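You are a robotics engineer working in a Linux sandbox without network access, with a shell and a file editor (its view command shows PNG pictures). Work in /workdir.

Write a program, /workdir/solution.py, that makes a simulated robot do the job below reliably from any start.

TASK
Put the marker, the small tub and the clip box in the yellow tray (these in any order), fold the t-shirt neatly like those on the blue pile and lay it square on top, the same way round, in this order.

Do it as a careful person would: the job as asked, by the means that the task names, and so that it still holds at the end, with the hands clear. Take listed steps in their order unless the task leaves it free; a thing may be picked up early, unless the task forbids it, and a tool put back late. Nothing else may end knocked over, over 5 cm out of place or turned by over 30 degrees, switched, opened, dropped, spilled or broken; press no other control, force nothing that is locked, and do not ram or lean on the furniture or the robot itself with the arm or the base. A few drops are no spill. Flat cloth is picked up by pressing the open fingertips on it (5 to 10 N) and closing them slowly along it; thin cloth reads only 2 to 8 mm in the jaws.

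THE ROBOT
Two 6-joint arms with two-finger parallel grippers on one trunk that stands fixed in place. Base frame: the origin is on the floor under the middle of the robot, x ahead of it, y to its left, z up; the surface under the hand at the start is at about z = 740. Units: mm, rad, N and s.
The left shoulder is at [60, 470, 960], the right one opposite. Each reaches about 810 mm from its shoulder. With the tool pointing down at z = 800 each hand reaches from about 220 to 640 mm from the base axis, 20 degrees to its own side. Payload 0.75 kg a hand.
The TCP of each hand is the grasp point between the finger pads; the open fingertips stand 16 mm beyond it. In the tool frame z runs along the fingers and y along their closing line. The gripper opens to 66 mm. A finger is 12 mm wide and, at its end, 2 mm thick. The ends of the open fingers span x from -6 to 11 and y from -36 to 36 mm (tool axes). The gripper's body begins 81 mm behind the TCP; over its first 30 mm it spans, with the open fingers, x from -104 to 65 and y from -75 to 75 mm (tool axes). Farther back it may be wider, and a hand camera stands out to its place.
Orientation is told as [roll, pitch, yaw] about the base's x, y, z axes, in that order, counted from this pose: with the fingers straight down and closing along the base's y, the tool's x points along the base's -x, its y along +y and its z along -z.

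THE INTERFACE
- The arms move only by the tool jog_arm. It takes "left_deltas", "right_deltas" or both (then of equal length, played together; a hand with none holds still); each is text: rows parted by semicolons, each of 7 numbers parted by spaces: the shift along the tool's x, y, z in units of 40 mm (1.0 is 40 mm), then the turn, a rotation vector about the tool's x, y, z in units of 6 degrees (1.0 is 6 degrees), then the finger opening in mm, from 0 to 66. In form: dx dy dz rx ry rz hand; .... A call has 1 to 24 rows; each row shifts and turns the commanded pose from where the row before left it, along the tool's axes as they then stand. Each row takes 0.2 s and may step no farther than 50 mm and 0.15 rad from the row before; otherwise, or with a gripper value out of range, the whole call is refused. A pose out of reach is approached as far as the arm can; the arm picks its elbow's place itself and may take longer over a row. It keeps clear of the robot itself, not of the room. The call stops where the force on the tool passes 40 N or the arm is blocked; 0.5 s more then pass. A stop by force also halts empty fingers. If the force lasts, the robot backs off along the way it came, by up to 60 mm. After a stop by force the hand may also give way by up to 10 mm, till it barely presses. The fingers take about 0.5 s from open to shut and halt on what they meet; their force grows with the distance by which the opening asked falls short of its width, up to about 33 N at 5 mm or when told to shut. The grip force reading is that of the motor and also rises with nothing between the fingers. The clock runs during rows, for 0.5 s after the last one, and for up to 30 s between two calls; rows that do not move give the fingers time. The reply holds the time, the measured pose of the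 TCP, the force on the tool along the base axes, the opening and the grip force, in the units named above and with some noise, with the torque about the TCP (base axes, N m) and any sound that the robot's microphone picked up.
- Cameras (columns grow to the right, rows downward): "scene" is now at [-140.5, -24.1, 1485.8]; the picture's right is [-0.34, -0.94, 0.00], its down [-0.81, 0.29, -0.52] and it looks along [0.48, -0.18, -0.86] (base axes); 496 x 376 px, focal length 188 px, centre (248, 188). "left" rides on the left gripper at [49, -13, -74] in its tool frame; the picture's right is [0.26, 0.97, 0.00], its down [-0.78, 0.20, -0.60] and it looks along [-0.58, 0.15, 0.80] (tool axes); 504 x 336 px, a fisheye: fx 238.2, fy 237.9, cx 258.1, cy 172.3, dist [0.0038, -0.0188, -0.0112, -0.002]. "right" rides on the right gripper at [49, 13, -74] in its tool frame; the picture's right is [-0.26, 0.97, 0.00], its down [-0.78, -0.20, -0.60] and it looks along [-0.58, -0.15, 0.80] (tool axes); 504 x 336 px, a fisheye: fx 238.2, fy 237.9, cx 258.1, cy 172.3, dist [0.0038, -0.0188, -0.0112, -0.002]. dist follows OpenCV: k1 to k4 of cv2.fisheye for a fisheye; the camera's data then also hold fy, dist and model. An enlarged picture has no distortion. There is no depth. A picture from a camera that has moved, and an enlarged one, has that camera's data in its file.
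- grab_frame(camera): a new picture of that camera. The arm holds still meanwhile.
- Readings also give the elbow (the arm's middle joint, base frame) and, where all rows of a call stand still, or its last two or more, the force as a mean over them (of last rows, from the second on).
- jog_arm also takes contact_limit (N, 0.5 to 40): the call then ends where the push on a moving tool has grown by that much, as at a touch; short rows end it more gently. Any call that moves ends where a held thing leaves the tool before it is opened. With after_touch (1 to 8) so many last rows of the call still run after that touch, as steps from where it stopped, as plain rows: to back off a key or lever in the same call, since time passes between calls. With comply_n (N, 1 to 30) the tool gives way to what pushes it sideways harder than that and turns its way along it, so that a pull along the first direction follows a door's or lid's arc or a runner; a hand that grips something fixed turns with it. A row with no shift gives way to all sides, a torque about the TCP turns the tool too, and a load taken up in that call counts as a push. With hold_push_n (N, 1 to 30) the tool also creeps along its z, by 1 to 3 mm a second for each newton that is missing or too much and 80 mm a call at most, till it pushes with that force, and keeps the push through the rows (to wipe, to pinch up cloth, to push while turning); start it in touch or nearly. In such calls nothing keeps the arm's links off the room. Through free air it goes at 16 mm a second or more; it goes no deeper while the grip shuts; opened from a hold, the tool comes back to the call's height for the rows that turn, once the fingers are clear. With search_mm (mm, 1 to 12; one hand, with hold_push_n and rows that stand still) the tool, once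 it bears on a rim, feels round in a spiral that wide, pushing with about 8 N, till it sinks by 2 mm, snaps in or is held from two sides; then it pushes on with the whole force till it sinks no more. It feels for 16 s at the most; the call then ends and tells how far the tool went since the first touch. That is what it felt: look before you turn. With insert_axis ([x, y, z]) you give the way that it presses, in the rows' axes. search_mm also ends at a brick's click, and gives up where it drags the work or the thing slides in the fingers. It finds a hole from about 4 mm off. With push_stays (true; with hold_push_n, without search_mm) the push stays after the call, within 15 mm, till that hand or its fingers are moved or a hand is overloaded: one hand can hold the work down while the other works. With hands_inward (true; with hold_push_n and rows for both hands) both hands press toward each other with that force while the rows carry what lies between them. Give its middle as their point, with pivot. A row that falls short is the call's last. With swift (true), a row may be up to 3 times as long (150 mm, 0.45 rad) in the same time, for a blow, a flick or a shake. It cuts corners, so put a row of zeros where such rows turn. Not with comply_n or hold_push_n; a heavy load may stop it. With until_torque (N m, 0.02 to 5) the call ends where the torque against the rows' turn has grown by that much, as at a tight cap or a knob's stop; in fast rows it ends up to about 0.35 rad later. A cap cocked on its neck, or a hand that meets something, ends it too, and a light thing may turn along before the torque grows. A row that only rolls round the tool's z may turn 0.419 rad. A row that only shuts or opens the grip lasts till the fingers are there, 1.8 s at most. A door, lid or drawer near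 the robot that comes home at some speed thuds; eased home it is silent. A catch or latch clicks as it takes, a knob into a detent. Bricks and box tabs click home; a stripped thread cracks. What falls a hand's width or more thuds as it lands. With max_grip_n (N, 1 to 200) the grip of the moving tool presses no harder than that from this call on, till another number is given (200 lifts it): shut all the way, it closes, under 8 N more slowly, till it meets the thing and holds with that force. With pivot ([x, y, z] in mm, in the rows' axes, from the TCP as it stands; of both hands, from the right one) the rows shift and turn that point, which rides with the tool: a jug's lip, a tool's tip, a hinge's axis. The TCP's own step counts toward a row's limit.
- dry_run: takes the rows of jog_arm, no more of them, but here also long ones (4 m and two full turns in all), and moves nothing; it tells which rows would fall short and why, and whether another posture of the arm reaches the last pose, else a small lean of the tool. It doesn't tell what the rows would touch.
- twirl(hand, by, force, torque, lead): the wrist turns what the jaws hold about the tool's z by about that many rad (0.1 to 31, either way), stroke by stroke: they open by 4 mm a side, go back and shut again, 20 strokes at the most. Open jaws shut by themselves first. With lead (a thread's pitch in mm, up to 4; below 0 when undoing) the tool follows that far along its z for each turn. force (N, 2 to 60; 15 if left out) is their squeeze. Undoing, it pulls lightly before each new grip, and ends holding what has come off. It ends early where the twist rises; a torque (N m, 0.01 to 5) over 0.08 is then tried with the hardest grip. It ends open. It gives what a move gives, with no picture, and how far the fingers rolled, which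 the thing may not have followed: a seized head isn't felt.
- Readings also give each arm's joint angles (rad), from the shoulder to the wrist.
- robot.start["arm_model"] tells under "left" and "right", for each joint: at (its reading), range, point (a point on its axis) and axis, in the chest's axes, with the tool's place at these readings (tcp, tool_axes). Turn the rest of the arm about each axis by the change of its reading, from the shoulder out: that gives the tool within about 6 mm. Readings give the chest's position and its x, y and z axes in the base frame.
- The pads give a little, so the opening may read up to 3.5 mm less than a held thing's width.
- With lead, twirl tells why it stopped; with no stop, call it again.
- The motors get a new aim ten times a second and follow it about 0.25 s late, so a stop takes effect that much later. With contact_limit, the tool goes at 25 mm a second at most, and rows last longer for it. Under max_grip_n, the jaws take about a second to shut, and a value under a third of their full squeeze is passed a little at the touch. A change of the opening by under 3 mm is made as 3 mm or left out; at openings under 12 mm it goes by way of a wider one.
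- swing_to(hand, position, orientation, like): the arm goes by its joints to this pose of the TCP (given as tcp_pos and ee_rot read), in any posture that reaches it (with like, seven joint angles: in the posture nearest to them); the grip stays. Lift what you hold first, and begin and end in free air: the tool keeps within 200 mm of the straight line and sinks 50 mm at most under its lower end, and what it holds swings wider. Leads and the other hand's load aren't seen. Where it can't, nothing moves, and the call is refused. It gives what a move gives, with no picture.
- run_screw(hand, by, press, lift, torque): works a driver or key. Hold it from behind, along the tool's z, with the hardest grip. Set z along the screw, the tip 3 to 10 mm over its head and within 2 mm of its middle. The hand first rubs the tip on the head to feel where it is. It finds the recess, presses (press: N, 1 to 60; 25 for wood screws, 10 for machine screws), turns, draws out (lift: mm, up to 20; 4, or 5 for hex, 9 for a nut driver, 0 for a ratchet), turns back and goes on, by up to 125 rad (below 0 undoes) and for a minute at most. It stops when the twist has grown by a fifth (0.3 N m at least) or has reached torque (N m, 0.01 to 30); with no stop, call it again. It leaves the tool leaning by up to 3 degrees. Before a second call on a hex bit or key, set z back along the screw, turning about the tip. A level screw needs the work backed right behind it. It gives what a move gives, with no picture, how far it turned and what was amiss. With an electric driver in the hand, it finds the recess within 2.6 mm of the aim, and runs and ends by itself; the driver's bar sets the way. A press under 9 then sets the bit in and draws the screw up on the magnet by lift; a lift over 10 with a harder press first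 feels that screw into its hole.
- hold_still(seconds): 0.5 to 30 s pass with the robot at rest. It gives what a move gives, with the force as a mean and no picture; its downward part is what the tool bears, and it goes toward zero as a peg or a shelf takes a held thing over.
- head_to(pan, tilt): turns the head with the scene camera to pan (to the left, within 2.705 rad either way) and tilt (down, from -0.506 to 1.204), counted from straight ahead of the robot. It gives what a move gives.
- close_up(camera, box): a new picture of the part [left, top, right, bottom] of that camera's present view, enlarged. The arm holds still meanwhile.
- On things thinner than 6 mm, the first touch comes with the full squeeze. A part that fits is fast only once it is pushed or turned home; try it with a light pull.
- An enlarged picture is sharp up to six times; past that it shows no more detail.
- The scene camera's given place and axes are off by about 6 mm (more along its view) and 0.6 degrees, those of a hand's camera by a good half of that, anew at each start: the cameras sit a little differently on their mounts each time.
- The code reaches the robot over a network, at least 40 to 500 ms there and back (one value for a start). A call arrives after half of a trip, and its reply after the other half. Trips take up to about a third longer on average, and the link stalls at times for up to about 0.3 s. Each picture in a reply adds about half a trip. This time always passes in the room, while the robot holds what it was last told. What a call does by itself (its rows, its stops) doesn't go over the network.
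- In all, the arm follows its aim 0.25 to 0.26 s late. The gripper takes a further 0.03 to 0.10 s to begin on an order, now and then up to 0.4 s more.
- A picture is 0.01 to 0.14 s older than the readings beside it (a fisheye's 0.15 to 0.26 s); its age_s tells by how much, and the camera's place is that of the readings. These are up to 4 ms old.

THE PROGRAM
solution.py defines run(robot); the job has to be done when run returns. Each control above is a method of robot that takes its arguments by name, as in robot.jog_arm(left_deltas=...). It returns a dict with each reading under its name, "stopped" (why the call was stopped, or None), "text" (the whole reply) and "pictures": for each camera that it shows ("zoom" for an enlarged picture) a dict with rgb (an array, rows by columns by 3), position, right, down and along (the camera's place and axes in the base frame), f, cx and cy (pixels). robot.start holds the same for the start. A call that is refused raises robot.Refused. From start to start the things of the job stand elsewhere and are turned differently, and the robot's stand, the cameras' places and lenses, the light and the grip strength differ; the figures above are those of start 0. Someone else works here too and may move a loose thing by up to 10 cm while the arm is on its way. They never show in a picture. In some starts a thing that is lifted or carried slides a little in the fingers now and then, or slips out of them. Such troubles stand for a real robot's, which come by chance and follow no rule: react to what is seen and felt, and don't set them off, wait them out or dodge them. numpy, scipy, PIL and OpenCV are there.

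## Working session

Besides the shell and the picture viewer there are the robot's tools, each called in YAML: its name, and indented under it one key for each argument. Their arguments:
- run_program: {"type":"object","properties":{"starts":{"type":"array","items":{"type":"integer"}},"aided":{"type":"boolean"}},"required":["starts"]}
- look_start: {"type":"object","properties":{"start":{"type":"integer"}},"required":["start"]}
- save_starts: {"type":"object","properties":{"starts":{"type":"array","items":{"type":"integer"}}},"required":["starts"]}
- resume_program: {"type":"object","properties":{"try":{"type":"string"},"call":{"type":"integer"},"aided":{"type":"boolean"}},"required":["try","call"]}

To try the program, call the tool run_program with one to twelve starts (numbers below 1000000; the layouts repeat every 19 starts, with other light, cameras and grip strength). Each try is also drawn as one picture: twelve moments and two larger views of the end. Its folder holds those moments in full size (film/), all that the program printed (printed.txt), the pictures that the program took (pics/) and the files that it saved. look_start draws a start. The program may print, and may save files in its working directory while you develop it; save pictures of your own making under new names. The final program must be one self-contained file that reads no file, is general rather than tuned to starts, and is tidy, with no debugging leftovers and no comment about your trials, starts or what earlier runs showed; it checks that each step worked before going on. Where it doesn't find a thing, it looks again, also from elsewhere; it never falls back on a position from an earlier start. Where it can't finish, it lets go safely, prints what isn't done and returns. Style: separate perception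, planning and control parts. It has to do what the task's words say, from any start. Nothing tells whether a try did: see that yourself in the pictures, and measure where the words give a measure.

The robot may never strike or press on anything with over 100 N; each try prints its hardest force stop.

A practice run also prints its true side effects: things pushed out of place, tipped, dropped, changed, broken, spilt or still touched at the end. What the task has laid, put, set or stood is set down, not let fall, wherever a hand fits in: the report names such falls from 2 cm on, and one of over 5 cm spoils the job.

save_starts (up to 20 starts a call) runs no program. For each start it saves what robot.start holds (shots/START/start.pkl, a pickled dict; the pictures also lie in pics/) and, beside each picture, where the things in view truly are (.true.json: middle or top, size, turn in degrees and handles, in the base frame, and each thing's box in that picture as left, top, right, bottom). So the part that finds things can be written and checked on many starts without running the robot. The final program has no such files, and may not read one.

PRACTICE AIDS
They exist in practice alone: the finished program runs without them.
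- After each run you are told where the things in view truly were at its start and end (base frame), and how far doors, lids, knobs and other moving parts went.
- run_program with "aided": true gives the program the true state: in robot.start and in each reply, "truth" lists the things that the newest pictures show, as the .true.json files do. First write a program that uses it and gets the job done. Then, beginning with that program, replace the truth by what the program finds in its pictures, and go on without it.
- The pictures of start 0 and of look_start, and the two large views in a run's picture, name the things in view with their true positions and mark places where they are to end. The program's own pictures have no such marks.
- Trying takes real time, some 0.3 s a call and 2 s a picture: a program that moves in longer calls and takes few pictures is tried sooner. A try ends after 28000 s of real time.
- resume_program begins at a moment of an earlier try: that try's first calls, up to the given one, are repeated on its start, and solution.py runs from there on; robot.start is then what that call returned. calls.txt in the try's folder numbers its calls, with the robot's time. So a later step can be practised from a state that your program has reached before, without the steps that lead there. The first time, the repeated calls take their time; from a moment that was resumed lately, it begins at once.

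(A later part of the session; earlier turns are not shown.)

View /workdir/tmp/a.png

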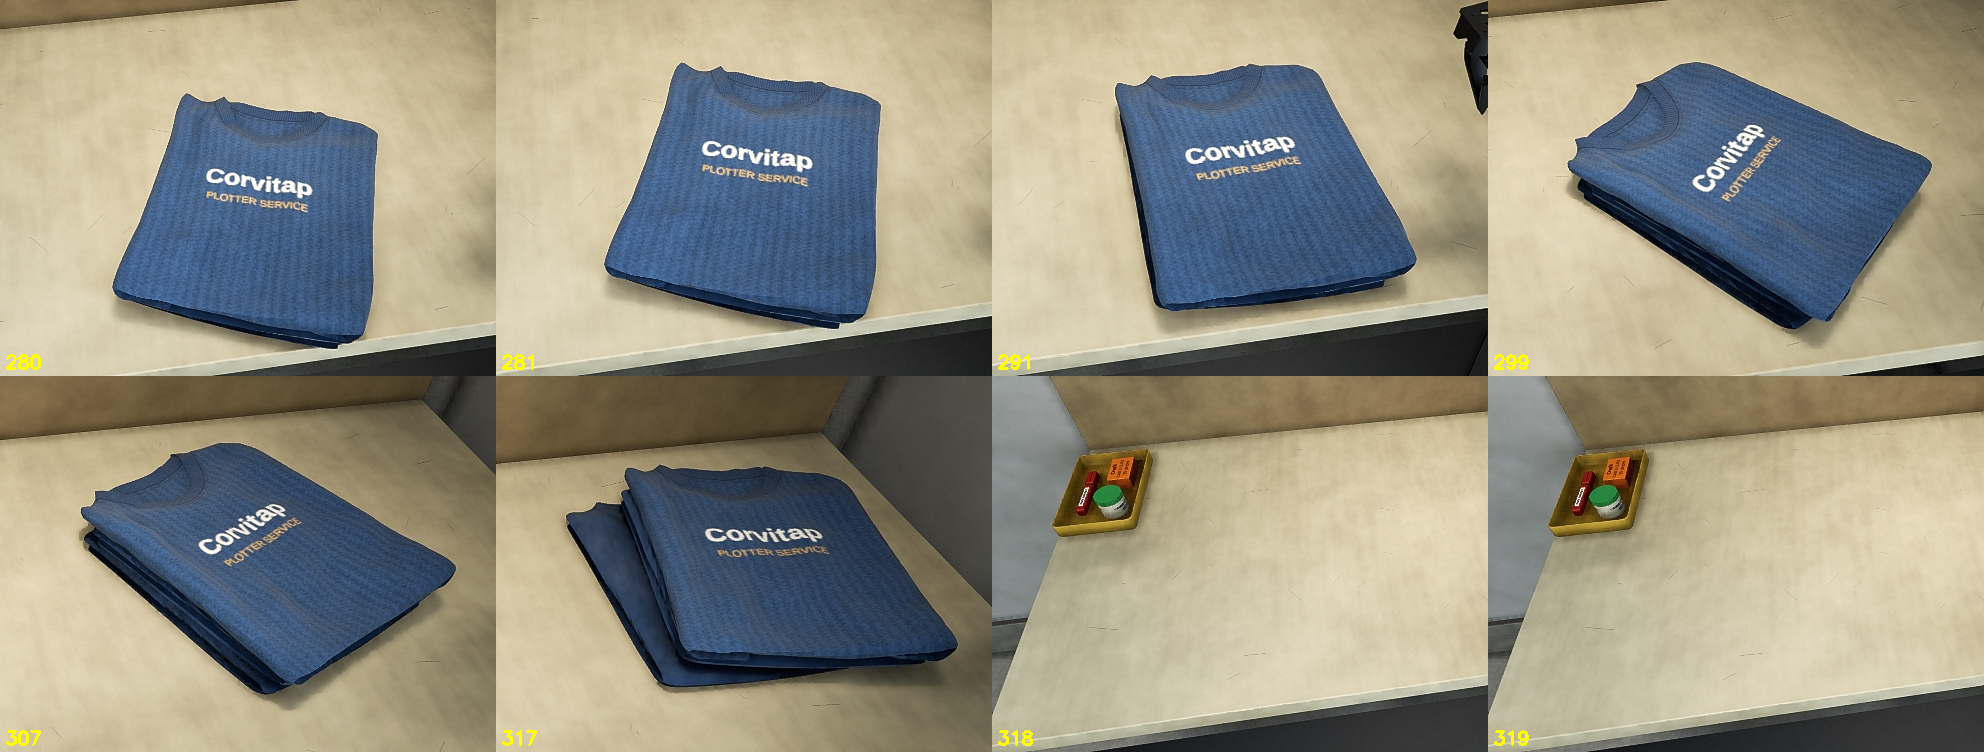

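```bash
cd /workdir; cmp solution.py old/sol047.py && echo same; wc -l solution.py p/*.py; grep -n "class Pile" -A140 p/e_steps.py | head -260
```

```text
same
  1620 solution.py
   146 p/a_base.py
    73 p/b1_things.py
   100 p/b2_cloth.py
   226 p/b_see.py
    73 p/c1_things.py
   169 p/c2_shirt.py
   126 p/c_plan.py
   302 p/d_ctl.py
   405 p/e_steps.py
    95 p/x_dbg.py
    38 p/x_lay.py
    33 p/x_probe.py
     1 p/x_res.py
    13 p/x_try.py
     1 p/x_v.py
    29 p/x_var.py
  3450 total
121:class Pile:
122-    """Keeps track of the pile by the print on top of it, draws it between the hands and pushes it back."""
123-
124-    def __init__(self, body):
125-        self.body = body
126-        self.home = self.frame = None
127-        self.print_height, self.from_print = PILE_HEIGHT - 5, ((0, PILE_LENGTH / 2), 0.0)
128-
129-    def candidates(self, cameras):
130-        prints = find_prints(TABLE_MAP, TABLE_MAP.view(cameras, TABLE + self.print_height))
131-        frames = [frame.moved(*self.from_print) for frame in prints]
132-        return [frame for frame in frames if abs(wrap(frame.angle)) < 60]
133-
134-    def find(self, near=None):
135-        """The pile's frame, with its origin in the middle."""
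136-        body = self.body
137-        body.park(aside=[RIGHT] if near is None or near[1] < -400 else [])
138-        found = body.search('pile', self.candidates, [] if near is None else [body.look(near, 320)])
139-        self.frame = min(found, key=lambda frame: frame.origin[1])
140-        self.home = self.home or self.frame
141-        return self.frame
142-
143-    def covered_by(self, shirt, height):
144-        """From now on the pile is known by the print of the shirt that lies on it."""
145-        self.print_height, self.from_print = height, (shirt.local(self.frame.origin), self.frame.angle - shirt.angle)
146-
147-    def footprint(self, margin):
148-        return np.all(abs(self.frame.local(TABLE_MAP.xy)) < vec(PILE_HALF, PILE_LENGTH / 2) + margin, -1)
149-
150-    def fetch(self):
151-        self.find(self.frame.origin)
152-        for tries in range(5):
153-            if self.frame.near(PILE_BETWEEN, *((15, 4) if tries < 2 else (25, 8))):
154-                return
155-            if tries < 4:
156-                both = self.frame.near(PILE_BETWEEN, 70, 45)
157-                grips = {LEFT: (90, 110), RIGHT: (-60, -70)} if both else {RIGHT: (106, 45)}
158-                self.body.drag(*plan_drawing(self.frame, PILE_BETWEEN, grips), PILE_HEIGHT, 12)
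159-                self.find(PILE_BETWEEN.origin)
160-        raise Failure('the pile does not come between the hands')
161-
162-    def push(self, hand, path):
163-        body = self.body
164-
165-        def pose(frame, back, height):
166-            return at(frame.place((back, 0)), height), frame.angle - 90, -28 * frame.axes[0]
167-
168-        askew = max(abs(tool_pose(hand, *pose(frame, 0, 12))[2, 1]) for frame in path)
169-        body.travel({hand: [pose(path[0], 50, 180)]}, 450, opening=OPEN if askew < 0.08 else 14)
170-        body.move({hand: [pose(path[0], 42, 45)]})
171-        body.settle([hand], within=4)
172-        if body.move({hand: [pose(path[0], 40, 13)]}, speed=100):
173-            body.settle([hand], tries=1)
174-            body.move({hand: [pose(frame, 0, 12) for frame in path]}, speed=110)
175-        arm = body.arms[hand]
176-        body.move({hand: [(arm.tip + vec(*path[-1].axes[0] * 30, 8),), (arm.tip + vec(*path[-1].axes[0] * 45, 180),)]})
177-
178-    def put_back(self):
179-        if not self.home:
180-            return
181-        self.find(self.frame.origin)
182-        for _ in range(6):
183-            way = self.frame.local(self.home.origin)
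184-            if way[0] > -15 or norm(way) < 25:
185-                break
186-            hand = LEFT if self.frame.origin[1] > -215 else RIGHT
187-            path, end = plan_push(self.frame, self.home, self.frame.origin[1] + 270 if hand == LEFT else 1000)
188-            self.push(hand, path)
189-            self.find(end.origin)
190-        if not self.frame.near(self.home, 40, 22):
191-            raise Failure('the pile is not back in its place')
192-
193-
194-# ---------------------------------------------------------------- control: the shirt
195-
196-class Folding:
197-    """Shakes the shirt out, folds it across and lays it on the pile."""
198-
199-    def __init__(self, body, pile):
200-        self.body, self.pile = body, pile
201-
202-    def see(self, height, angle=None):
203-        """The cloth, and the shirt's frame if it lies face up with its collar toward about that angle."""
204-        def finder(cameras):
205-            view = TABLE_MAP.view(cameras, TABLE + height)
206-            found = find_cloth(TABLE_MAP, view, self.pile.footprint(25))
207-            return found and (found, view)
208-
209-        body = self.body
210-        body.park()
211-        cloth, rgb = body.search('t-shirt', finder, [body.look((500, y), 420) for y in (-300, 250)])
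212-        for shirt in find_prints(TABLE_MAP, rgb) if angle else []:
213-            if abs(wrap(shirt.angle - angle)) < 35:
214-                return cloth, Frame(shirt.origin, angle + wrap(shirt.angle - angle))
215-        return cloth, None
216-
217-    def pinch(self, holds, enough, onward=None, clear=28, push=10):
218-        """Pinches the cloth up at the holds.  A hand that gets less than enough between its fingers tries again,
219-        by onward farther on.  Gives the holds as they were taken."""
220-        body, holds, hands = self.body, dict(holds), list(holds)
221-        body.approach(holds, 110)
222-        for tries_left, push in ((2, push), (1, 12), (0, 12)):
223-            body.above({hand: holds[hand] for hand in hands}, clear)
224-            body.settle(hands)
225-            body.above({hand: holds[hand] for hand in hands}, 2, speed=100)
226-            pressing = dict(hold_push_n=push, insert_axis=body.down(hands))
227-            for _ in range(3):
228-                before = {hand: body.tip(hand)[2] for hand in hands}
229-                body.fingers(hands, rows=3, **pressing)
230-                if all(body.state[hand + '_force'][2] > 0.6 * push or before[hand] - body.tip(hand)[2] < 1.5
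231-                       for hand in hands):
232-                    break
233-            body.fingers(hands, 0, max_grip_n=200, **pressing)
234-            hands = [hand for hand in hands if body.width(hand) < enough[hand]]
235-            if not hands or not tries_left:
236-                break
237-            body.fingers(hands, 64)
238-            body.shift(hands, vec(0, 0, clear), speed=80)
239-            body.resync(hands)
240-            for hand in hands:
241-                holds[hand] = holds[hand].shifted(onward[hand] if onward else 0)
242-        body.shift(HANDS, vec(0, 0, LIFT), speed=80)
243-        body.resync(HANDS)
244-        self.check_hold()
245-        return holds
246-
247-    def check_hold(self):
248-        if min(self.body.width(hand) for hand in HANDS) < 1.2:
249-            raise Mishap('the t-shirt is not in both hands')
250-
251-    def carry(self, paths, speed, exact=True):
252-        done = self.body.travel(paths, speed, exact=exact)
253-        self.check_hold()
254-        if not done:
255-            raise Mishap('the hands were stopped with the t-shirt')
256-
257-    def let_go(self, opening, away=(0, 0)):
258-        """Draws the fingers out of the cloth lengthwise, so that they do not scoop it up."""
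259-        body = self.body
260-        body.fingers(HANDS, opening)
261-        clear = {hand: arm.tip - 45 * arm.axes[:, 2] + vec(*away, 15) for hand, arm in body.arms.items()}
```

```bash
cd /workdir; grep -n "def plan_push" -A32 p/c*.py; cat p/d_ctl.py | sed -n 1,302p
```

```text
p/c2_shirt.py:154:def plan_push(pile, home, longest):
p/c2_shirt.py-155-    """The first of the strokes that take the pile home: the way of the fingertips on its left side, and where it ends.
p/c2_shirt.py-156-    The pile is steered by where along that side they push; the end near the robot is within better reach."""
p/c2_shirt.py-157-    def misfit(values):
p/c2_shirt.py-158-        length, rates, end = values[0], values[1:], pile
p/c2_shirt.py-159-        for rate in rates:
p/c2_shirt.py-160-            end = pushed(end, length, rate * length)[-1]
p/c2_shirt.py-161-        steering = rates / np.where(rates > 0, 0.2, 0.1)
p/c2_shirt.py-162-        return np.r_[(end.origin - home.origin) / 8, (end.angle - home.angle) / 5, steering]
p/c2_shirt.py-163-
p/c2_shirt.py-164-    distance = norm(home.origin - pile.origin)
p/c2_shirt.py-165-    count = int(distance / 200) + 1
p/c2_shirt.py-166-    length, rate = least_squares(misfit, [distance / count + 10] + [0.0] * count, x_scale=[50] + [0.1] * count,
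p/c2_shirt.py-167-                                 bounds=([10] + [-0.2] * count, [np.inf] + [0.3] * count)).x[:2]
p/c2_shirt.py-168-    frames = pushed(pile, min(length, longest), rate * min(length, longest))
p/c2_shirt.py-169-    return [frame.moved((PILE_HALF, PILE_GYRATION ** 2 * np.radians(rate))) for frame in frames], frames[-1]


# ---------------------------------------------------------------- control: the body

NO_TRIM = np.zeros(3), np.eye(3)


class Arm:
    """What one hand aims at, and the command that was last sent for it."""

    def __init__(self, hand):
        self.hand = hand
        self.tip, self.axes, self.yaw, self.tilt = None, None, 0.0, UPRIGHT
        self.opening = OPEN
        self.sent = None
        self.trim = NO_TRIM


class Body:
    """Moves the hands to true places and takes pictures with true cameras."""

    ROW_TIME, MOST_ROWS = 0.2, 24
    HEAD = (-0.15, 0.85)
    LOOKOUTS = {LEFT: ((420, 250), (600, 300), (600, 100), (420, 50)), RIGHT: ((520, -200), (520, -450), (520, -700))}

    def __init__(self, robot):
        self.robot, self.state = robot, robot.start
        self.calibration = Calibration()
        self.arms = {hand: Arm(hand) for hand in HANDS}
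        self.scene = None
        for hand in HANDS:
            self.adopt(hand)

    # readings

    def reading(self, hand):
        axes = Rotation.from_euler('xyz', self.state[hand + '_ee_rot']).as_matrix() @ TOOL_DOWN
        return vec(*self.state[hand + '_tcp_pos']), axes

    def pose(self, hand):
        """The true fingertips and tool axes."""
        tcp, axes = self.reading(hand)
        matrix, shift = self.calibration.tool_error(hand, tcp, axes)
        return matrix @ (tcp + TCP_TO_TIP * axes[:, 2]) + shift, matrix @ axes

    def tip(self, hand):
        return self.pose(hand)[0]

    def width(self, hand):
        return self.state[hand + '_gripper_width']

    # pictures

    def look(self, centre, radius):
        """An enlarged scene picture of the table round centre."""
        if self.scene is None:
            self.state = self.robot.head_to(pan=self.HEAD[0], tilt=self.HEAD[1])
            self.scene = Camera(self.robot.grab_frame(camera='scene')['pictures']['scene'])
        point = centre if len(centre) == 3 else at(centre)
        size = vec(*self.scene.rgb.shape[1::-1])
        half = np.minimum(self.scene.focal[0] * radius / self.scene.local(point)[2] * size / size[0], size / 2)
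        middle = np.clip(self.scene.project(point), half, size - half)
        reply = self.robot.close_up(camera='scene', box=[int(v) for v in (*(middle - half), *(middle + half))])
        return Camera(reply['pictures']['zoom']).remounted(self.calibration.scene)

    def survey(self):
        return [self.look((560, y), 380) for y in (300, -100, -480, -780)]

    def look_from(self, hand):
        camera = Camera(self.robot.grab_frame(camera=hand)['pictures'][hand]).remounted(self.calibration.mount[hand])
        return camera.carried(*self.calibration.tool_error(hand, *self.reading(hand)))

    def search(self, name, finder, cameras):
        """What the finder makes of the pictures.  If that is nothing, it gets pictures of the whole table with the
        hands aside, and then pictures from the hands' cameras."""
        found = finder(cameras)
        if not found:
            self.rise(HANDS, 150)
            self.park(aside=HANDS)
            found = finder(self.survey())
        for hand, places in self.LOOKOUTS.items():
            for xy in places:
                if not found:
                    self.travel({hand: [(at(xy, 260), -30 * SIDE[hand], UPRIGHT)]}, 400)
                    self.fingers([hand])
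                    found = finder([self.look_from(hand)])
                    self.park(hands=[hand])
        if not found:
            raise Failure(f'the {name} is not to be seen')
        return found

    # motion

    def command(self, hand, tip, axes):
        """The pose to send, so that the soft arm comes to rest with its fingertips at tip."""
        tcp = tip - TCP_TO_TIP * axes[:, 2]
        matrix, shift = self.calibration.tool_error(hand, tcp, axes)
        sag = 0.02 * max(norm(tcp[:2] - SHOULDER[hand][:2]) - 280, 0)
        trim = self.arms[hand].trim
        tcp = matrix.T @ (tcp - shift) + vec(0, 0, sag) + trim[0]
        return tcp, within_reach(hand, tcp, trim[1] @ matrix.T @ axes)

    def adopt(self, hand, turned=True):
        """Takes the place where the hand has got to as its aim and its command."""
        arm = self.arms[hand]
        tcp, axes = self.reading(hand)
        arm.tip, true_axes = self.pose(hand)
        arm.sent = (tcp, axes if turned else arm.sent[1])
        arm.trim = (np.zeros(3), np.eye(3) if turned else arm.trim[1])
        if turned:
            arm.axes, (arm.yaw, arm.tilt) = true_axes, yaw_and_tilt(true_axes, arm.yaw)

    def send(self, rows, **options):
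        """rows: for each hand a list of (tcp, axes, opening).  Tells whether all of them ran."""
        for start in range(0, len(next(iter(rows.values()))), self.MOST_ROWS):
            texts, turning = {}, {}
            for hand, track in rows.items():
                arm, part, lines = self.arms[hand], track[start:start + self.MOST_ROWS], []
                turning[hand] = norm(spin_of(arm.sent[1].T @ part[-1][1])) > 2
                for tcp, axes, opening in part:
                    step = arm.sent[1].T @ (tcp - arm.sent[0]) / 40, spin_of(arm.sent[1].T @ axes) / 6
                    lines.append(' '.join(f'{v:.5f}' for v in (*step[0], *step[1], opening)))
                    arm.sent, arm.opening = (tcp, axes), opening
                texts[hand + '_deltas'] = ';'.join(lines)
            self.state = self.robot.jog_arm(**texts, **options)
            if self.state['stopped']:
                for hand in rows:
                    self.adopt(hand, turning[hand] or 'measured' in self.state['stopped'])
                return False
            if 'hand out of reach' in self.state['text'] and 'hold_push_n' not in options:
                for hand in rows:
                    self.adopt(hand)
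                self.resync(rows)
                return all(norm(self.reading(hand)[0] - track[-1][0]) < 20 for hand, track in rows.items())
        return True

    def move(self, paths, speed=240.0, opening=None, exact=False, **options):
        """paths: for each hand equally many way points (tip, yaw, tilt); yaw and tilt may be left out.
        Unless they are exact, the hands lean as the reach needs it."""
        swift = speed > 245 and not options
        longest, widest = (145.0, 25.0) if swift else (48.0, 8.3)
        rows = {hand: [] for hand in paths}
        for points in zip(*paths.values()):
            last = {hand: rows[hand][-1] if rows[hand] else self.arms[hand].sent for hand in paths}
            legs = {hand: self.leg(hand, last[hand], exact, *point) for hand, point in zip(paths, points)}
            count = int(np.ceil(max(leg[0] for leg in legs.values()) / (speed * self.ROW_TIME) + 1e-6))
            while True:
                tracks = {hand: [leg[1](k / count) for k in range(1, count + 1)] for hand, leg in legs.items()}
                excess = 0.0
                for hand, track in tracks.items():
                    poses = [last[hand]] + track
                    for a, b in zip(poses, poses[1:]):
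                        excess = max(excess, norm(b[0] - a[0]) / longest, norm(spin_of(a[1].T @ b[1])) / widest)
                if excess <= 1:
                    break
                if count > 200:
                    raise Failure('no smooth path for the hands')
                count = int(np.ceil(count * excess))
            for hand, track in tracks.items():
                rows[hand] += [(*pose, self.arms[hand].opening if opening is None else opening) for pose in track]
        return self.send(rows, **(dict(swift=True) if swift else options))

    def travel(self, paths, speed, **options):
        """Moves through free air.  Hands that are stopped go on once more, slowly, from the nearest way point."""
        if self.move(paths, speed, **options):
            return True
        distances = [[norm(point[0] - self.tip(hand)) for point in path] for hand, path in paths.items()]
        nearest = np.argmin(np.sum(distances, 0))
        return self.move({hand: path[nearest:] for hand, path in paths.items()}, 140, **options)

    def leg(self, hand, last, exact, tip, yaw=None, tilt=None):
        """Makes the way point the hand's aim; gives the way's length and the command along it."""
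        arm = self.arms[hand]
        start = vec(*arm.tip, arm.yaw, *arm.tilt)
        end = vec(*tip, arm.yaw if yaw is None else yaw, *(arm.tilt if tilt is None else tilt))

        def pose(aim):
            return aim[:3], tool_axes(aim[3], aim[4:]) if exact else tool_pose(hand, aim[:3], aim[3], aim[4:])

        def along(part):
            tcp, axes = self.command(hand, *pose(start + (end - start) * part))
            return tcp + leftover[0] * (1 - part), spin(leftover[1] * (1 - part)) @ axes

        fresh = self.command(hand, *pose(start))
        leftover = last[0] - fresh[0], spin_of(last[1] @ fresh[1].T)
        (arm.tip, arm.axes), arm.yaw, arm.tilt = pose(end), end[3], end[4:]
        return norm(end[:3] - start[:3]), along

    def shift(self, hands, by, **options):
        return self.move({hand: [(self.arms[hand].tip + by,)] for hand in hands}, **options)

    def rise(self, hands, height):
        """Lifts those of the hands that are lower than that."""
        for hand in hands:
            if self.tip(hand)[2] < TABLE + height:
                self.move({hand: [(at(self.arms[hand].tip, height),)]})

    def settle(self, hands, within=3.0, tries=2):
        """Trims the commands until the hands stand where they aim."""
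        for _ in range(tries):
            off = []
            for hand in hands:
                arm = self.arms[hand]
                tip, axes = self.pose(hand)
                turn = spin_of(arm.axes @ axes.T)
                if norm(arm.tip - tip) > within or norm(turn) > 0.5 * within:
                    arm.trim = (limited(arm.trim[0] + arm.tip - tip, 30),
                                spin(limited(spin_of(spin(turn) @ arm.trim[1]), 4)))
                    off.append(hand)
            if not off:
                return
            self.shift(off, np.zeros(3))

    def resync(self, hands, posture=None):
        """Sends the pose anew as a whole, since pressing or falling short leaves the robot's own command unknown."""
        for hand in hands:
            tcp, axes = self.arms[hand].sent
            orientation = Rotation.from_matrix(axes @ TOOL_DOWN).as_euler('xyz')
            try:
                self.state = self.robot.swing_to(hand=hand, position=tcp.tolist(), orientation=orientation.tolist(),
                                                 like=posture or self.state[hand + '_joint angles'])
            except self.robot.Refused:
                self.adopt(hand)

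    def swing(self, hand, tip, yaw):
        """Goes by the joints, into the posture with the elbow up and the forearm unrolled."""
        arm = self.arms[hand]
        arm.tip, arm.yaw, arm.tilt, arm.trim = tip, yaw, UPRIGHT, NO_TRIM
        arm.axes = tool_pose(hand, tip, yaw)
        arm.sent = self.command(hand, tip, arm.axes)
        self.resync([hand], [float(-SIDE[hand] * np.radians(azimuth(hand, tip))), 0.0, 0.0, 1.4, 0.0, 1.6, 0.0])

    def fingers(self, hands, opening=None, rows=2, **options):
        """Rows that stand still, while the fingers go to the opening or keep theirs."""
        openings = {hand: self.arms[hand].opening if opening is None else opening for hand in hands}
        done = self.send({hand: [(*self.arms[hand].sent, openings[hand])] * rows for hand in hands}, **options)
        if done and 'hold_push_n' in options:
            for hand in hands:
                self.adopt(hand, turned=False)
        return done

    def approach(self, holds, height):
        """Goes quickly to that height over the holds, with their openings."""
        for hand, hold in holds.items():
            self.arms[hand].opening = hold.opening
        self.travel({hand: [hold.above(height)] for hand, hold in holds.items()}, 450)

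    def above(self, holds, height, **options):
        return self.move({hand: [hold.above(height)] for hand, hold in holds.items()}, **options)

    def down(self, hands):
        """Straight down, in the tools' axes."""
        return unit(sum(self.arms[hand].axes.T @ -UP for hand in hands)).tolist()

    def drag(self, starts, ends, height, push):
        """Presses the fingertips on what lies at that height at the starts, and draws it to the ends."""
        hands = list(starts)
        self.approach(starts, height + 130)
        self.above(starts, height + 26)
        self.settle(hands)
        self.above(starts, height - 1, speed=100)
        self.fingers(hands, rows=4, hold_push_n=push, insert_axis=self.down(hands))
        if all(abs(self.tip(hand)[2] - TABLE - height) < 14 for hand in hands):
            self.move({hand: [(at(hold.xy, self.arms[hand].tip[2] - TABLE), hold.yaw)] for hand, hold in ends.items()},
                      speed=120, hold_push_n=push, insert_axis=self.down(hands))
        for hand in hands:
            self.adopt(hand, turned=False)
        self.shift(hands, vec(0, 0, 120))
        self.resync(hands)

    # hands out of the way, calibration

    def park(self, aside=(), hands=HANDS):
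        """Takes the hands out of the camera's way; those named go beside the trunk."""
        rests = {hand: (vec(130, 720 * SIDE[hand], 1070), 50 * SIDE[hand]) if hand in aside
                 else (vec(340, 480 * SIDE[hand], 980), 0) for hand in hands}
        away = {hand: [(*rest, UPRIGHT)] for hand, rest in rests.items() if norm(self.tip(hand) - rest[0]) > 40}
        for hand in away:
            self.arms[hand].trim = NO_TRIM
        if away:
            self.travel(away, 500)
        for hand in away:
            if norm(self.tip(hand) - rests[hand][0]) > 60:
                self.swing(hand, *rests[hand])

    def calibrate(self):
        """Looks at the table with all three cameras; the stands are (x, y, z, yaw, lean) of the left hand."""
        stands = [(350, 400, 985, 0, 0), (550, 300, 985, 50, 0), (550, 300, 985, -70, 0), (570, 170, 985, -35, 25),
                  (330, 150, 985, -30, 0), (450, 300, 940, 0, -20), (650, 400, 965, 0, 20)]
        for hand in HANDS:
            self.swing(hand, vec(130, 720 * SIDE[hand], 1070), 50 * SIDE[hand])
        views, shots = self.survey(), []
        for lower in (0, 40):
            for x, y, z, yaw, lean in stands:
                tips = {hand: vec(x, y * SIDE[hand], z - lower) for hand in HANDS}
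                self.move({hand: [(tip, yaw * SIDE[hand], lean * toward(azimuth(hand, tip)))]
                           for hand, tip in tips.items()}, speed=400)
                self.fingers(HANDS, OPEN)
                shots += [(hand, *self.reading(hand), self.look_from(hand)) for hand in HANDS]
            if self.calibration.solve(views, shots):
                return self.park()
        raise Failure('the cameras do not agree on where the table is')
```

```bash
cd /workdir; ls runs | tail -30; d=$(ls -d runs/047_*166* ); echo $d; ls $d; tail -50 $d/calls.txt | cut -c1-260
```

```text
042_start134
042_start139
042_start140
042_start142
043_start143
043_start144
043_start145
043_start146
043_start147
043_start148
043_start149
043_start150
043_start151
043_start152
043_start153
043_start154
045_start152
046_start152
047_start155
047_start156
047_start157
047_start158
047_start159
047_start160
047_start161
047_start162
047_start163
047_start164
047_start165
047_start166
runs/047_start166
calls.txt
film
film.png
pics
printed.txt
solution.py
251 303.4 s jog_arm
252 304.2 s jog_arm
253 306.4 s jog_arm
254 308.0 s jog_arm
255 309.8 s jog_arm
256 309.9 s close_up
257 311.9 s jog_arm
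258 313.1 s jog_arm
259 314.1 s jog_arm
260 317.5 s jog_arm
261 319.1 s jog_arm
262 320.9 s jog_arm
263 320.9 s close_up
264 323.2 s jog_arm
265 324.4 s jog_arm
266 325.4 s jog_arm
267 326.2 s jog_arm
268 329.6 s jog_arm
269 331.2 s jog_arm
270 333.0 s jog_arm
271 333.0 s close_up
272 335.2 s jog_arm
273 336.4 s jog_arm
274 337.2 s jog_arm
275 338.0 s jog_arm
276 339.0 s jog_arm
277 342.4 s jog_arm
278 344.0 s jog_arm
279 346.2 s jog_arm
280 346.3 s close_up
281 346.6 s close_up
282 346.8 s close_up
283 347.0 s close_up
284 347.2 s close_up
285 349.0 s jog_arm
286 350.0 s jog_arm
287 351.0 s jog_arm
288 351.1 s grab_frame
289 352.0 s jog_arm
290 352.8 s jog_arm
291 353.9 s jog_arm
292 354.9 s jog_arm
293 358.5 s jog_arm
294 359.5 s jog_arm
295 361.3 s jog_arm
296 362.7 s jog_arm
297 364.1 s jog_arm
298 364.2 s close_up
299 364.4 s close_up
300 364.7 s close_up
```

```bash
cd /workdir; cat dbg.sh; echo ----; cat p/x_res.py; echo ----; cat p/x_try.py; echo ----; cat p/x_dbg.py; echo ----; cat tmp/rs.py; echo ---; cat tmp/recal.py; echo ---; cat p/x_lay.py
```

```text
#!/bin/bash
echo "$1" > /workdir/p/x_v.py
/workdir/mk.sh a_base.py b_see.py b1_things.py b2_cloth.py c_plan.py c1_things.py c2_shirt.py d_ctl.py e_steps.py x_dbg.py x_var.py x_res.py x_try.py x_v.py
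----
RESUME= {242.4: ([-0.5484, 0.0601, 0.3662, 5.1237, -4.0987, -3.6227], {'left': [0.1049, 0.026, 0.3023, 0.0541, -0.4682, 0.9752, 0.7826, -1.8954, 1.1045], 'right': [0.7549, 0.1244, 0.1937, -2.5493, -3.0108, 5.3714, -8.4881, 1.7227, 1.8468]}, {'left': [0.0764, -0.0619, -0.0591, 3.0973, -1.2583, -3.1406], 'right': [-0.256, 0.1051, 0.1195, -1.4332, -2.327, -1.7806]}), 226.1: ([0.114, -0.5203, -0.2987, 0.4055, -6.3798, -12.8392], {'left': [-1.2498, 0.4614, -0.3286, 3.8519, 0.8892, -0.2734, 3.1782, -0.6766, 0.2239], 'right': [0.093, -0.091, 0.401, -0.096, -0.3586, -4.6075, -0.9658, -0.58, 1.5442]}, {'left': [0.1267, 0.0974, 0.0422, 3.6401, -2.7093, -2.9948], 'right': [-0.1718, -0.1505, -0.1672, 3.1575, -0.52, -5.7397]}), 251.7: ([-0.1199, -0.1152, 0.1301, 0.6388, -3.6276, -11.0445], {'left': [-0.875, 0.2779, -0.1076, 3.3754, -0.0085, -1.6936, -0.5312, -2.3402, 0.5772], 'right': [0.9088, 0.3744, 0.2595, -1.8255, -0.5691, -0.9758, 1.1393, -0.6347, 4.5712]}, {'left': [-0.1445, -0.0802, -0.0829, 0.7337, 4.4113, -0.2896], 'right': [-0.2024, -0.3538, -0.2558, 2.8339, 3.5969, 4.8384]}), 229.7: ([0.1949, 0.1992, -0.2293, -1.8311, -0.2129, 6.8163], {'left': [0.2787, -0.0214, -0.0651, -1.1927, 0.1701, 0.3055, -0.4147, 2.294, -1.479], 'right': [0.155, -0.0137, -0.2408, -1.3697, 1.9156, 2.9038, 2.5436, 1.2041, -0.7172]}, {'left': [-0.5042, 0.0528, 0.054, -1.0604, 2.8561, 0.1729], 'right': [0.3121, -0.2255, -0.0907, -2.8046, -6.2097, 2.8092]})}
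----
_full=run
def run(robot):
    if robot.start['t']<1: return _full(robot)
    body=Body(robot); c=RESUME[min(RESUME,key=lambda t:abs(t-robot.start['t']))]
    body.calibration.scene=np.array(c[0]); body.calibration.arm={h:np.array(v) for h,v in c[1].items()}; body.calibration.mount={h:np.array(v) for h,v in c[2].items()}
    for h in HANDS: body.adopt(h); body.arms[h].opening=40
    body.scene=Camera(robot.grab_frame(camera='scene')['pictures']['scene'])
    pile=Pile(body); F=Folding(body,pile)
    trial(body,pile,F)
def trial(body,pile,F):
    pile.find(PILE_BETWEEN.origin)
    F.lay_on_pile()
    body.look(at(pile.frame.origin, LAID_HEIGHT), 320); save('final',LOOKS[-1])
----

import time, pickle, os
IDS={0: [354.1, 222.8, 1072.1, 329.2, -130.4, 1048.8], 1: [305.0, 737.0, 983.3, 329.9, -128.7, 998.6], 2: [450.2, 300.6, 998.9, 283.9, -59.3, 1045.0], 3: [367.2, 200.7, 1031.5, 277.9, -83.5, 1074.4], 4: [417.5, 282.0, 1011.6, 330.4, -127.6, 1036.7], 5: [369.7, 194.3, 1008.8, 335.3, -113.4, 996.2], 6: [356.6, 218.8, 1002.2, 281.6, -70.2, 1080.9], 7: [385.3, 249.2, 1050.6, 282.7, -64.9, 1040.4], 8: [260.1, 128.5, 1080.5, 341.7, -92.0, 995.2], 9: [378.4, 177.3, 1003.9, 341.7, -93.5, 1040.7], 10: [356.9, 217.4, 1002.0, 279.7, -76.4, 1082.1], 11: [301.1, 187.9, 1089.4, 337.8, -105.3, 1031.4], 12: [359.2, 214.0, 1019.8, 341.0, -95.0, 1002.4], 13: [307.2, 177.3, 1090.3, 282.4, -65.7, 1086.2], 14: [358.5, 216.1, 993.2, 344.2, -82.5, 996.6], 15: [362.2, 208.7, 1004.9, 335.0, -114.7, 1001.7], 16: [406.9, 212.5, 993.4, 343.2, -87.0, 1009.6], 17: [354.7, 221.9, 1019.4, 278.6, -80.2, 1084.8], 18: [300.9, 744.0, 1068.7, 333.3, -119.1, 985.3]}
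import builtins
_LOG=open('log.txt','w'); _T0=time.time(); _N=[0]
np.set_printoptions(precision=1,suppress=True,linewidth=200)
def log(*a): builtins.print(*a,file=_LOG,flush=True)
def start_id(robot):
    v=np.array(robot.start['left_tcp_pos']+robot.start['right_tcp_pos'])
    return min(IDS,key=lambda i:np.linalg.norm(v-IDS[i]))
_send=Body.send
def _logged(s,rows,**o):
    ok=_send(s,rows,**o); r=s.state
    ex=[l for l in r['text'].split('\n') if 'reach' in l or 'sound' in l or 'heard' in l]
    log(f"  #{s.robot.n} t={r['t']:.1f} r={time.time()-_T0:.0f} n={len(next(iter(rows.values())))}",{k:v for k,v in o.items()},*[f"{h[0].upper()}{s.tip(h).round()} e{(s.tip(h)-s.arms[h].tip).round()} a{spin_of(s.pose(h)[1]@s.arms[h].axes.T).round()} F{np.round(r[h+'_force'])} w{s.width(h)}" for h in rows],r['stopped'] or '',*ex)
    return ok
Body.send=_logged
class Spy:
    def __init__(s,r): s.r=r; s.truth=r.start.get('truth'); s.n=0
    def __getattr__(s,k):
        f=getattr(s.r,k)
        if k in('start','Refused'): return f
        def g(**kw):
            s.n+=1; o=f(**kw)
            if 'hand out of reach' in o.get('text',''): log('SHORT',s.n,[l for l in o['text'].split('\n') if 'reach' in l])
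            if k in('grab_frame','close_up'): s.truth=o.get('truth')
            return o
        return g
_init=Body.__init__
Body.__init__=lambda s,r:_init(s,Spy(r))
def truth(b,name,key='centre'):
    for t in b.robot.truth or []:
        if t['name']==name and key in t: return t
def save(name,obj):
    _N[0]+=1; fn=f'm{_N[0]:02d}_{name}'
    if isinstance(obj,np.ndarray): cv2.imwrite(fn+'.png',obj[:,:,::-1])
    else: pickle.dump(obj,open(fn+'.pkl','wb'))
def note(b,name):
    log('##',name,'call',b.robot.n,'t',b.state['t'],'real',round(time.time()-_T0))
def show(x):
    if isinstance(x,Frame): return f'F({x.origin[0]:.0f},{x.origin[1]:.0f};{x.angle:.1f})'
    if isinstance(x,(tuple,list)): return '('+', '.join(map(show,x))+')'
    if isinstance(x,dict): return '{'+', '.join(f'{k}:{show(v)}' for k,v in x.items())+'}'
    if isinstance(x,(Kind,)): return x.name
    if isinstance(x,Item): return x.kind.name
    if isinstance(x,float): return f'{x:.1f}'
    if isinstance(x,np.poly1d): return f'{x(0):.1f} {x(-150):.0f} {x(150):.0f}'
    if isinstance(x,Hold): return f'H({x.xy[0]:.0f},{x.xy[1]:.0f};{x.yaw:.0f};{x.tilt.round()})'
    return str(x)[:90]
def trace(cls,name,after=None,args=True):
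    f=getattr(cls,name)
    def g(s,*a,**k):
        b=getattr(s,'body',s); note(b,f'{cls.__name__}.{name} '+(show(a) if args else ''))
        try: o=f(s,*a,**k)
        except Exception as e:
            log('!!',cls.__name__,name,repr(e)); raise
        log('=>',name,show(o))
        if after: after(s,b,o,*a)
        return o
    setattr(cls,name,g)
_look=Body.look; LOOKS=[]
def _keep(s,c,r):
    cam=_look(s,c,r); LOOKS.append(dict(cam=cam.__dict__,truth=s.robot.truth)); return cam
Body.look=_keep
def piles(b):
    P=sorted([t for t in b.robot.truth or [] if t['name'].startswith('folded')],key=lambda t:-t['centre'][2])
    log('PILE',[(t['centre'],t['yaw']+90) for t in P])
def _seen(s,b,o,*a):
    save('see',LOOKS[-2:]); 
    if DRAW: save('top',WIDE.view([as_cam(l) for l in LOOKS[-2:]],TABLE+a[0]))
def as_cam(l):
    c=object.__new__(Camera); c.__dict__.update(l['cam']); return c
WIDE=Map((170,940),(-640,560),1.5); DRAW=True
def _piled(s,b,o,*a): piles(b); save('pile',LOOKS[-1])
trace(Body,'calibrate',lambda s,b,o:save('cal',(b.calibration.scene,b.calibration.arm,b.calibration.mount)))
for n in 'find hover fill slide'.split(): trace(Tidying,n)
trace(Tidying,'put_in',args=False)
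trace(Pile,'find',_piled); trace(Body,'drag')
for n in 'push put_back'.split(): trace(Pile,n)
trace(Folding,'see',_seen)
for n in 'pinch shake_out smooth fold_across see_folded unpleat put_down lay_on_pile'.split(): trace(Folding,n)
_covered=Pile.covered_by
def _cov(s,shirt,h):
    save('final',LOOKS[-1]); log('LAID',show(shirt),'print in pile frame',s.frame.local(shirt.origin)+vec(0,186),round(shirt.angle-s.frame.angle,1)); _covered(s,shirt,h)
Pile.covered_by=_cov
_hs=hanging_skew
def hanging_skew(c,l,r):
    o=_hs(c,l,r); save('mid',dict(LOOKS[-1],tips={LEFT:l,RIGHT:r})); log('SKEW',round(o,1),'dz',round(l[2]-r[2],1)); return o
_wo=wall_offset
def wall_offset(c,w):
    o=_wo(c,w); save('wall',dict(cam=c.__dict__,truth=None,wall=(w.origin,w.angle))); log('WALL',o); return o
_run=run
def run(robot):
    if 'variant' in globals(): variant(start_id(robot))
    _run(robot); log('END',round(time.time()-_T0))
----
import sys; sys.path.insert(0,'.')
from meas import *
ims=[]
for d in sys.argv[1:]:
    d='runs/'+d
    c,T=cam(glob.glob(d+'/m*_final.pkl')[-1]); P=[t for t in cam(glob.glob(d+'/m*_pile.pkl')[0])[1] if t['name'].startswith('folded')]
    p=max(P,key=lambda t:t['centre'][2]); fr=Frame(p['centre'][:2],p['yaw']+90); fr=Frame(fr.place((0,-186)),fr.angle)
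    ims+=[cam(glob.glob(d+'/m*_mid.pkl')[0])[0].rgb[:,:,::-1]]+[cv2.imread(f) for f in sorted(glob.glob(d+'/m*_phang.png'))]+[cv2.resize(box(framed(c,fr,792)),None,fx=.74,fy=.74)]
cv2.imwrite('tmp/a.png',sheet(ims,3))
---
import sys; sys.path.insert(0,'.'); sys.path.insert(0,'tmp')
from meas import *
def num(f): return int(f.split('/')[-1][:3])
def recal(d):
    s=re.findall(r'start(\d+)',d)[0]; st=pickle.load(open(f'shots/{s}/start.pkl','rb'))
    mount={}
    for h in HANDS:
        R=Rotation.from_euler('xyz',st[h+'_ee_rot']).as_matrix()@TOOL_DOWN; c=Camera(st['pictures'][h])
        mount[h]=(R.T@(c.position-st[h+'_tcp_pos']),R.T@c.axes)
    fs=sorted(glob.glob(d+'/pics/*zoom.png')); views=[Camera(load(f)) for f in fs[:4]]
    shots=[]
    for f in sorted(glob.glob(d+'/pics/*left.png')+glob.glob(d+'/pics/*right.png')):
        if num(fs[3])<num(f)<num(fs[4]):
            h=f[:-4].split('_')[-1]; c=Camera(load(f)); R=Rotation.from_matrix(c.axes@mount[h][1].T).as_matrix()
            shots.append((h,c.position-R@mount[h][0],R,c))
    cal=Calibration(); assert cal.solve(views,shots); return cal
if __name__=='__main__':
    out={}
    for a in sys.argv[2:]:
        s,call=a.split(':'); d=f'runs/{sys.argv[1]}_start{s}'; cal=recal(d)
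        t=float(open(d+'/calls.txt').read().split('\n')[int(call)-1].split()[1])
        r=lambda v:np.round(v,4).tolist()
        out[t]=(r(cal.scene),{h:r(v) for h,v in cal.arm.items()},{h:r(v) for h,v in cal.mount.items()})
    print('RESUME=',out)
---
def plan_var(shirt, fold, holds, pile, back, adjust):
    middle = np.mean([hold.xy for hold in holds.values()], 0)
    level, turn = shirt.local(middle)[1] - fold(0) / 2 - 14, (pile.angle - shirt.angle) % 360
    farthest = at(pile.place((-165, level + norm(holds[LEFT].xy - middle))), PILE_HEIGHT + DRAWING_HEIGHT)
    short = np.clip(1.5 * (norm(farthest - SHOULDER[LEFT]) - 802), 0, 50)
    def over_pile(*places):
        return [(pile.place((p[0], level+(p[2] if len(p)>2 else 0))), turn, PILE_HEIGHT + p[1]) for p in places]
    legs = carrying(
        holds, [(middle + (0, 30), 10, 250), ((430, 100), 0.3 * turn, 430), ((380, 40), 0.6 * turn, 445),
                ((400, 10), 0.85 * turn, 470)] + over_pile((110, 470)),
        over_pile((-50, DRAWING_HEIGHT + 20 + short), (short - 185, DRAWING_HEIGHT + short)), *[over_pile(*b) for b in back], stretch=1.02)
    for leg in legs[1:]:
        for h in HANDS:
            leg[h]=[(tip+vec(*(np.array(adjust(h,pile.local(tip)[0],tip[2]-779,leg is legs[1])[:2])@pile.axes),adjust(h,pile.local(tip)[0],tip[2]-779,leg is legs[1])[2]),*t) for tip,*t in leg[h]]
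    return legs
def base_adj(h,u,z,draw):
    if h==LEFT: return (np.interp(u,(-165,-110),(20,0)),0,0)
    return (0,0,0 if draw else np.interp(u,(15,53,90,121),(0,-3,-7,-11)))
def run(robot):
    body=Body(robot); c=RESUME[min(RESUME,key=lambda t:abs(t-robot.start['t']))]
    body.calibration.scene=np.array(c[0]); body.calibration.arm={h:np.array(v) for h,v in c[1].items()}; body.calibration.mount={h:np.array(v) for h,v in c[2].items()}
    sh,fo,pf=c[3]; shirt=Frame(sh[:2],sh[2]); fold=np.poly1d([(fo[1]-fo[0])/300,np.mean(fo)])
    pile=Pile(body); pile.frame=pile.home=Frame(pf[:2],pf[2]); F=Folding(body,pile)
    holds=plan_side_holds(shirt,fold)
    legs=plan_var(shirt,fold,holds,pile.frame,BACK,ADJ)
    body.scene=Camera(robot.grab_frame(camera='scene')['pictures']['scene'])
    for h in HANDS:
        a=body.arms[h]; a.yaw=legs[0][h][-1][1]; body.adopt(h); a.opening=0
        a.tip,a.yaw,a.tilt=legs[0][h][-1]; a.axes=tool_axes(a.yaw,a.tilt); a.sent=body.command(h,a.tip,a.axes)
    body.resync(HANDS)
    def shot(): body.look(at(pile.frame.place((-40,100)),150),300); save('phang',LOOKS[-1]['cam']['rgb'])
    if 'PRE' in globals(): PRE(body,F,legs)
    for k,leg in enumerate(legs[1:]):
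        F.carry(leg,155); shot()
    F.let_go(22,10*pile.frame.axes[0]); body.park()
    height = PILE_HEIGHT + 20
    rgb = TABLE_MAP.view([body.look(at(pile.frame.origin, height), 320)], TABLE + height)
    for laid in find_prints(TABLE_MAP, rgb): pile.covered_by(laid, height)
```

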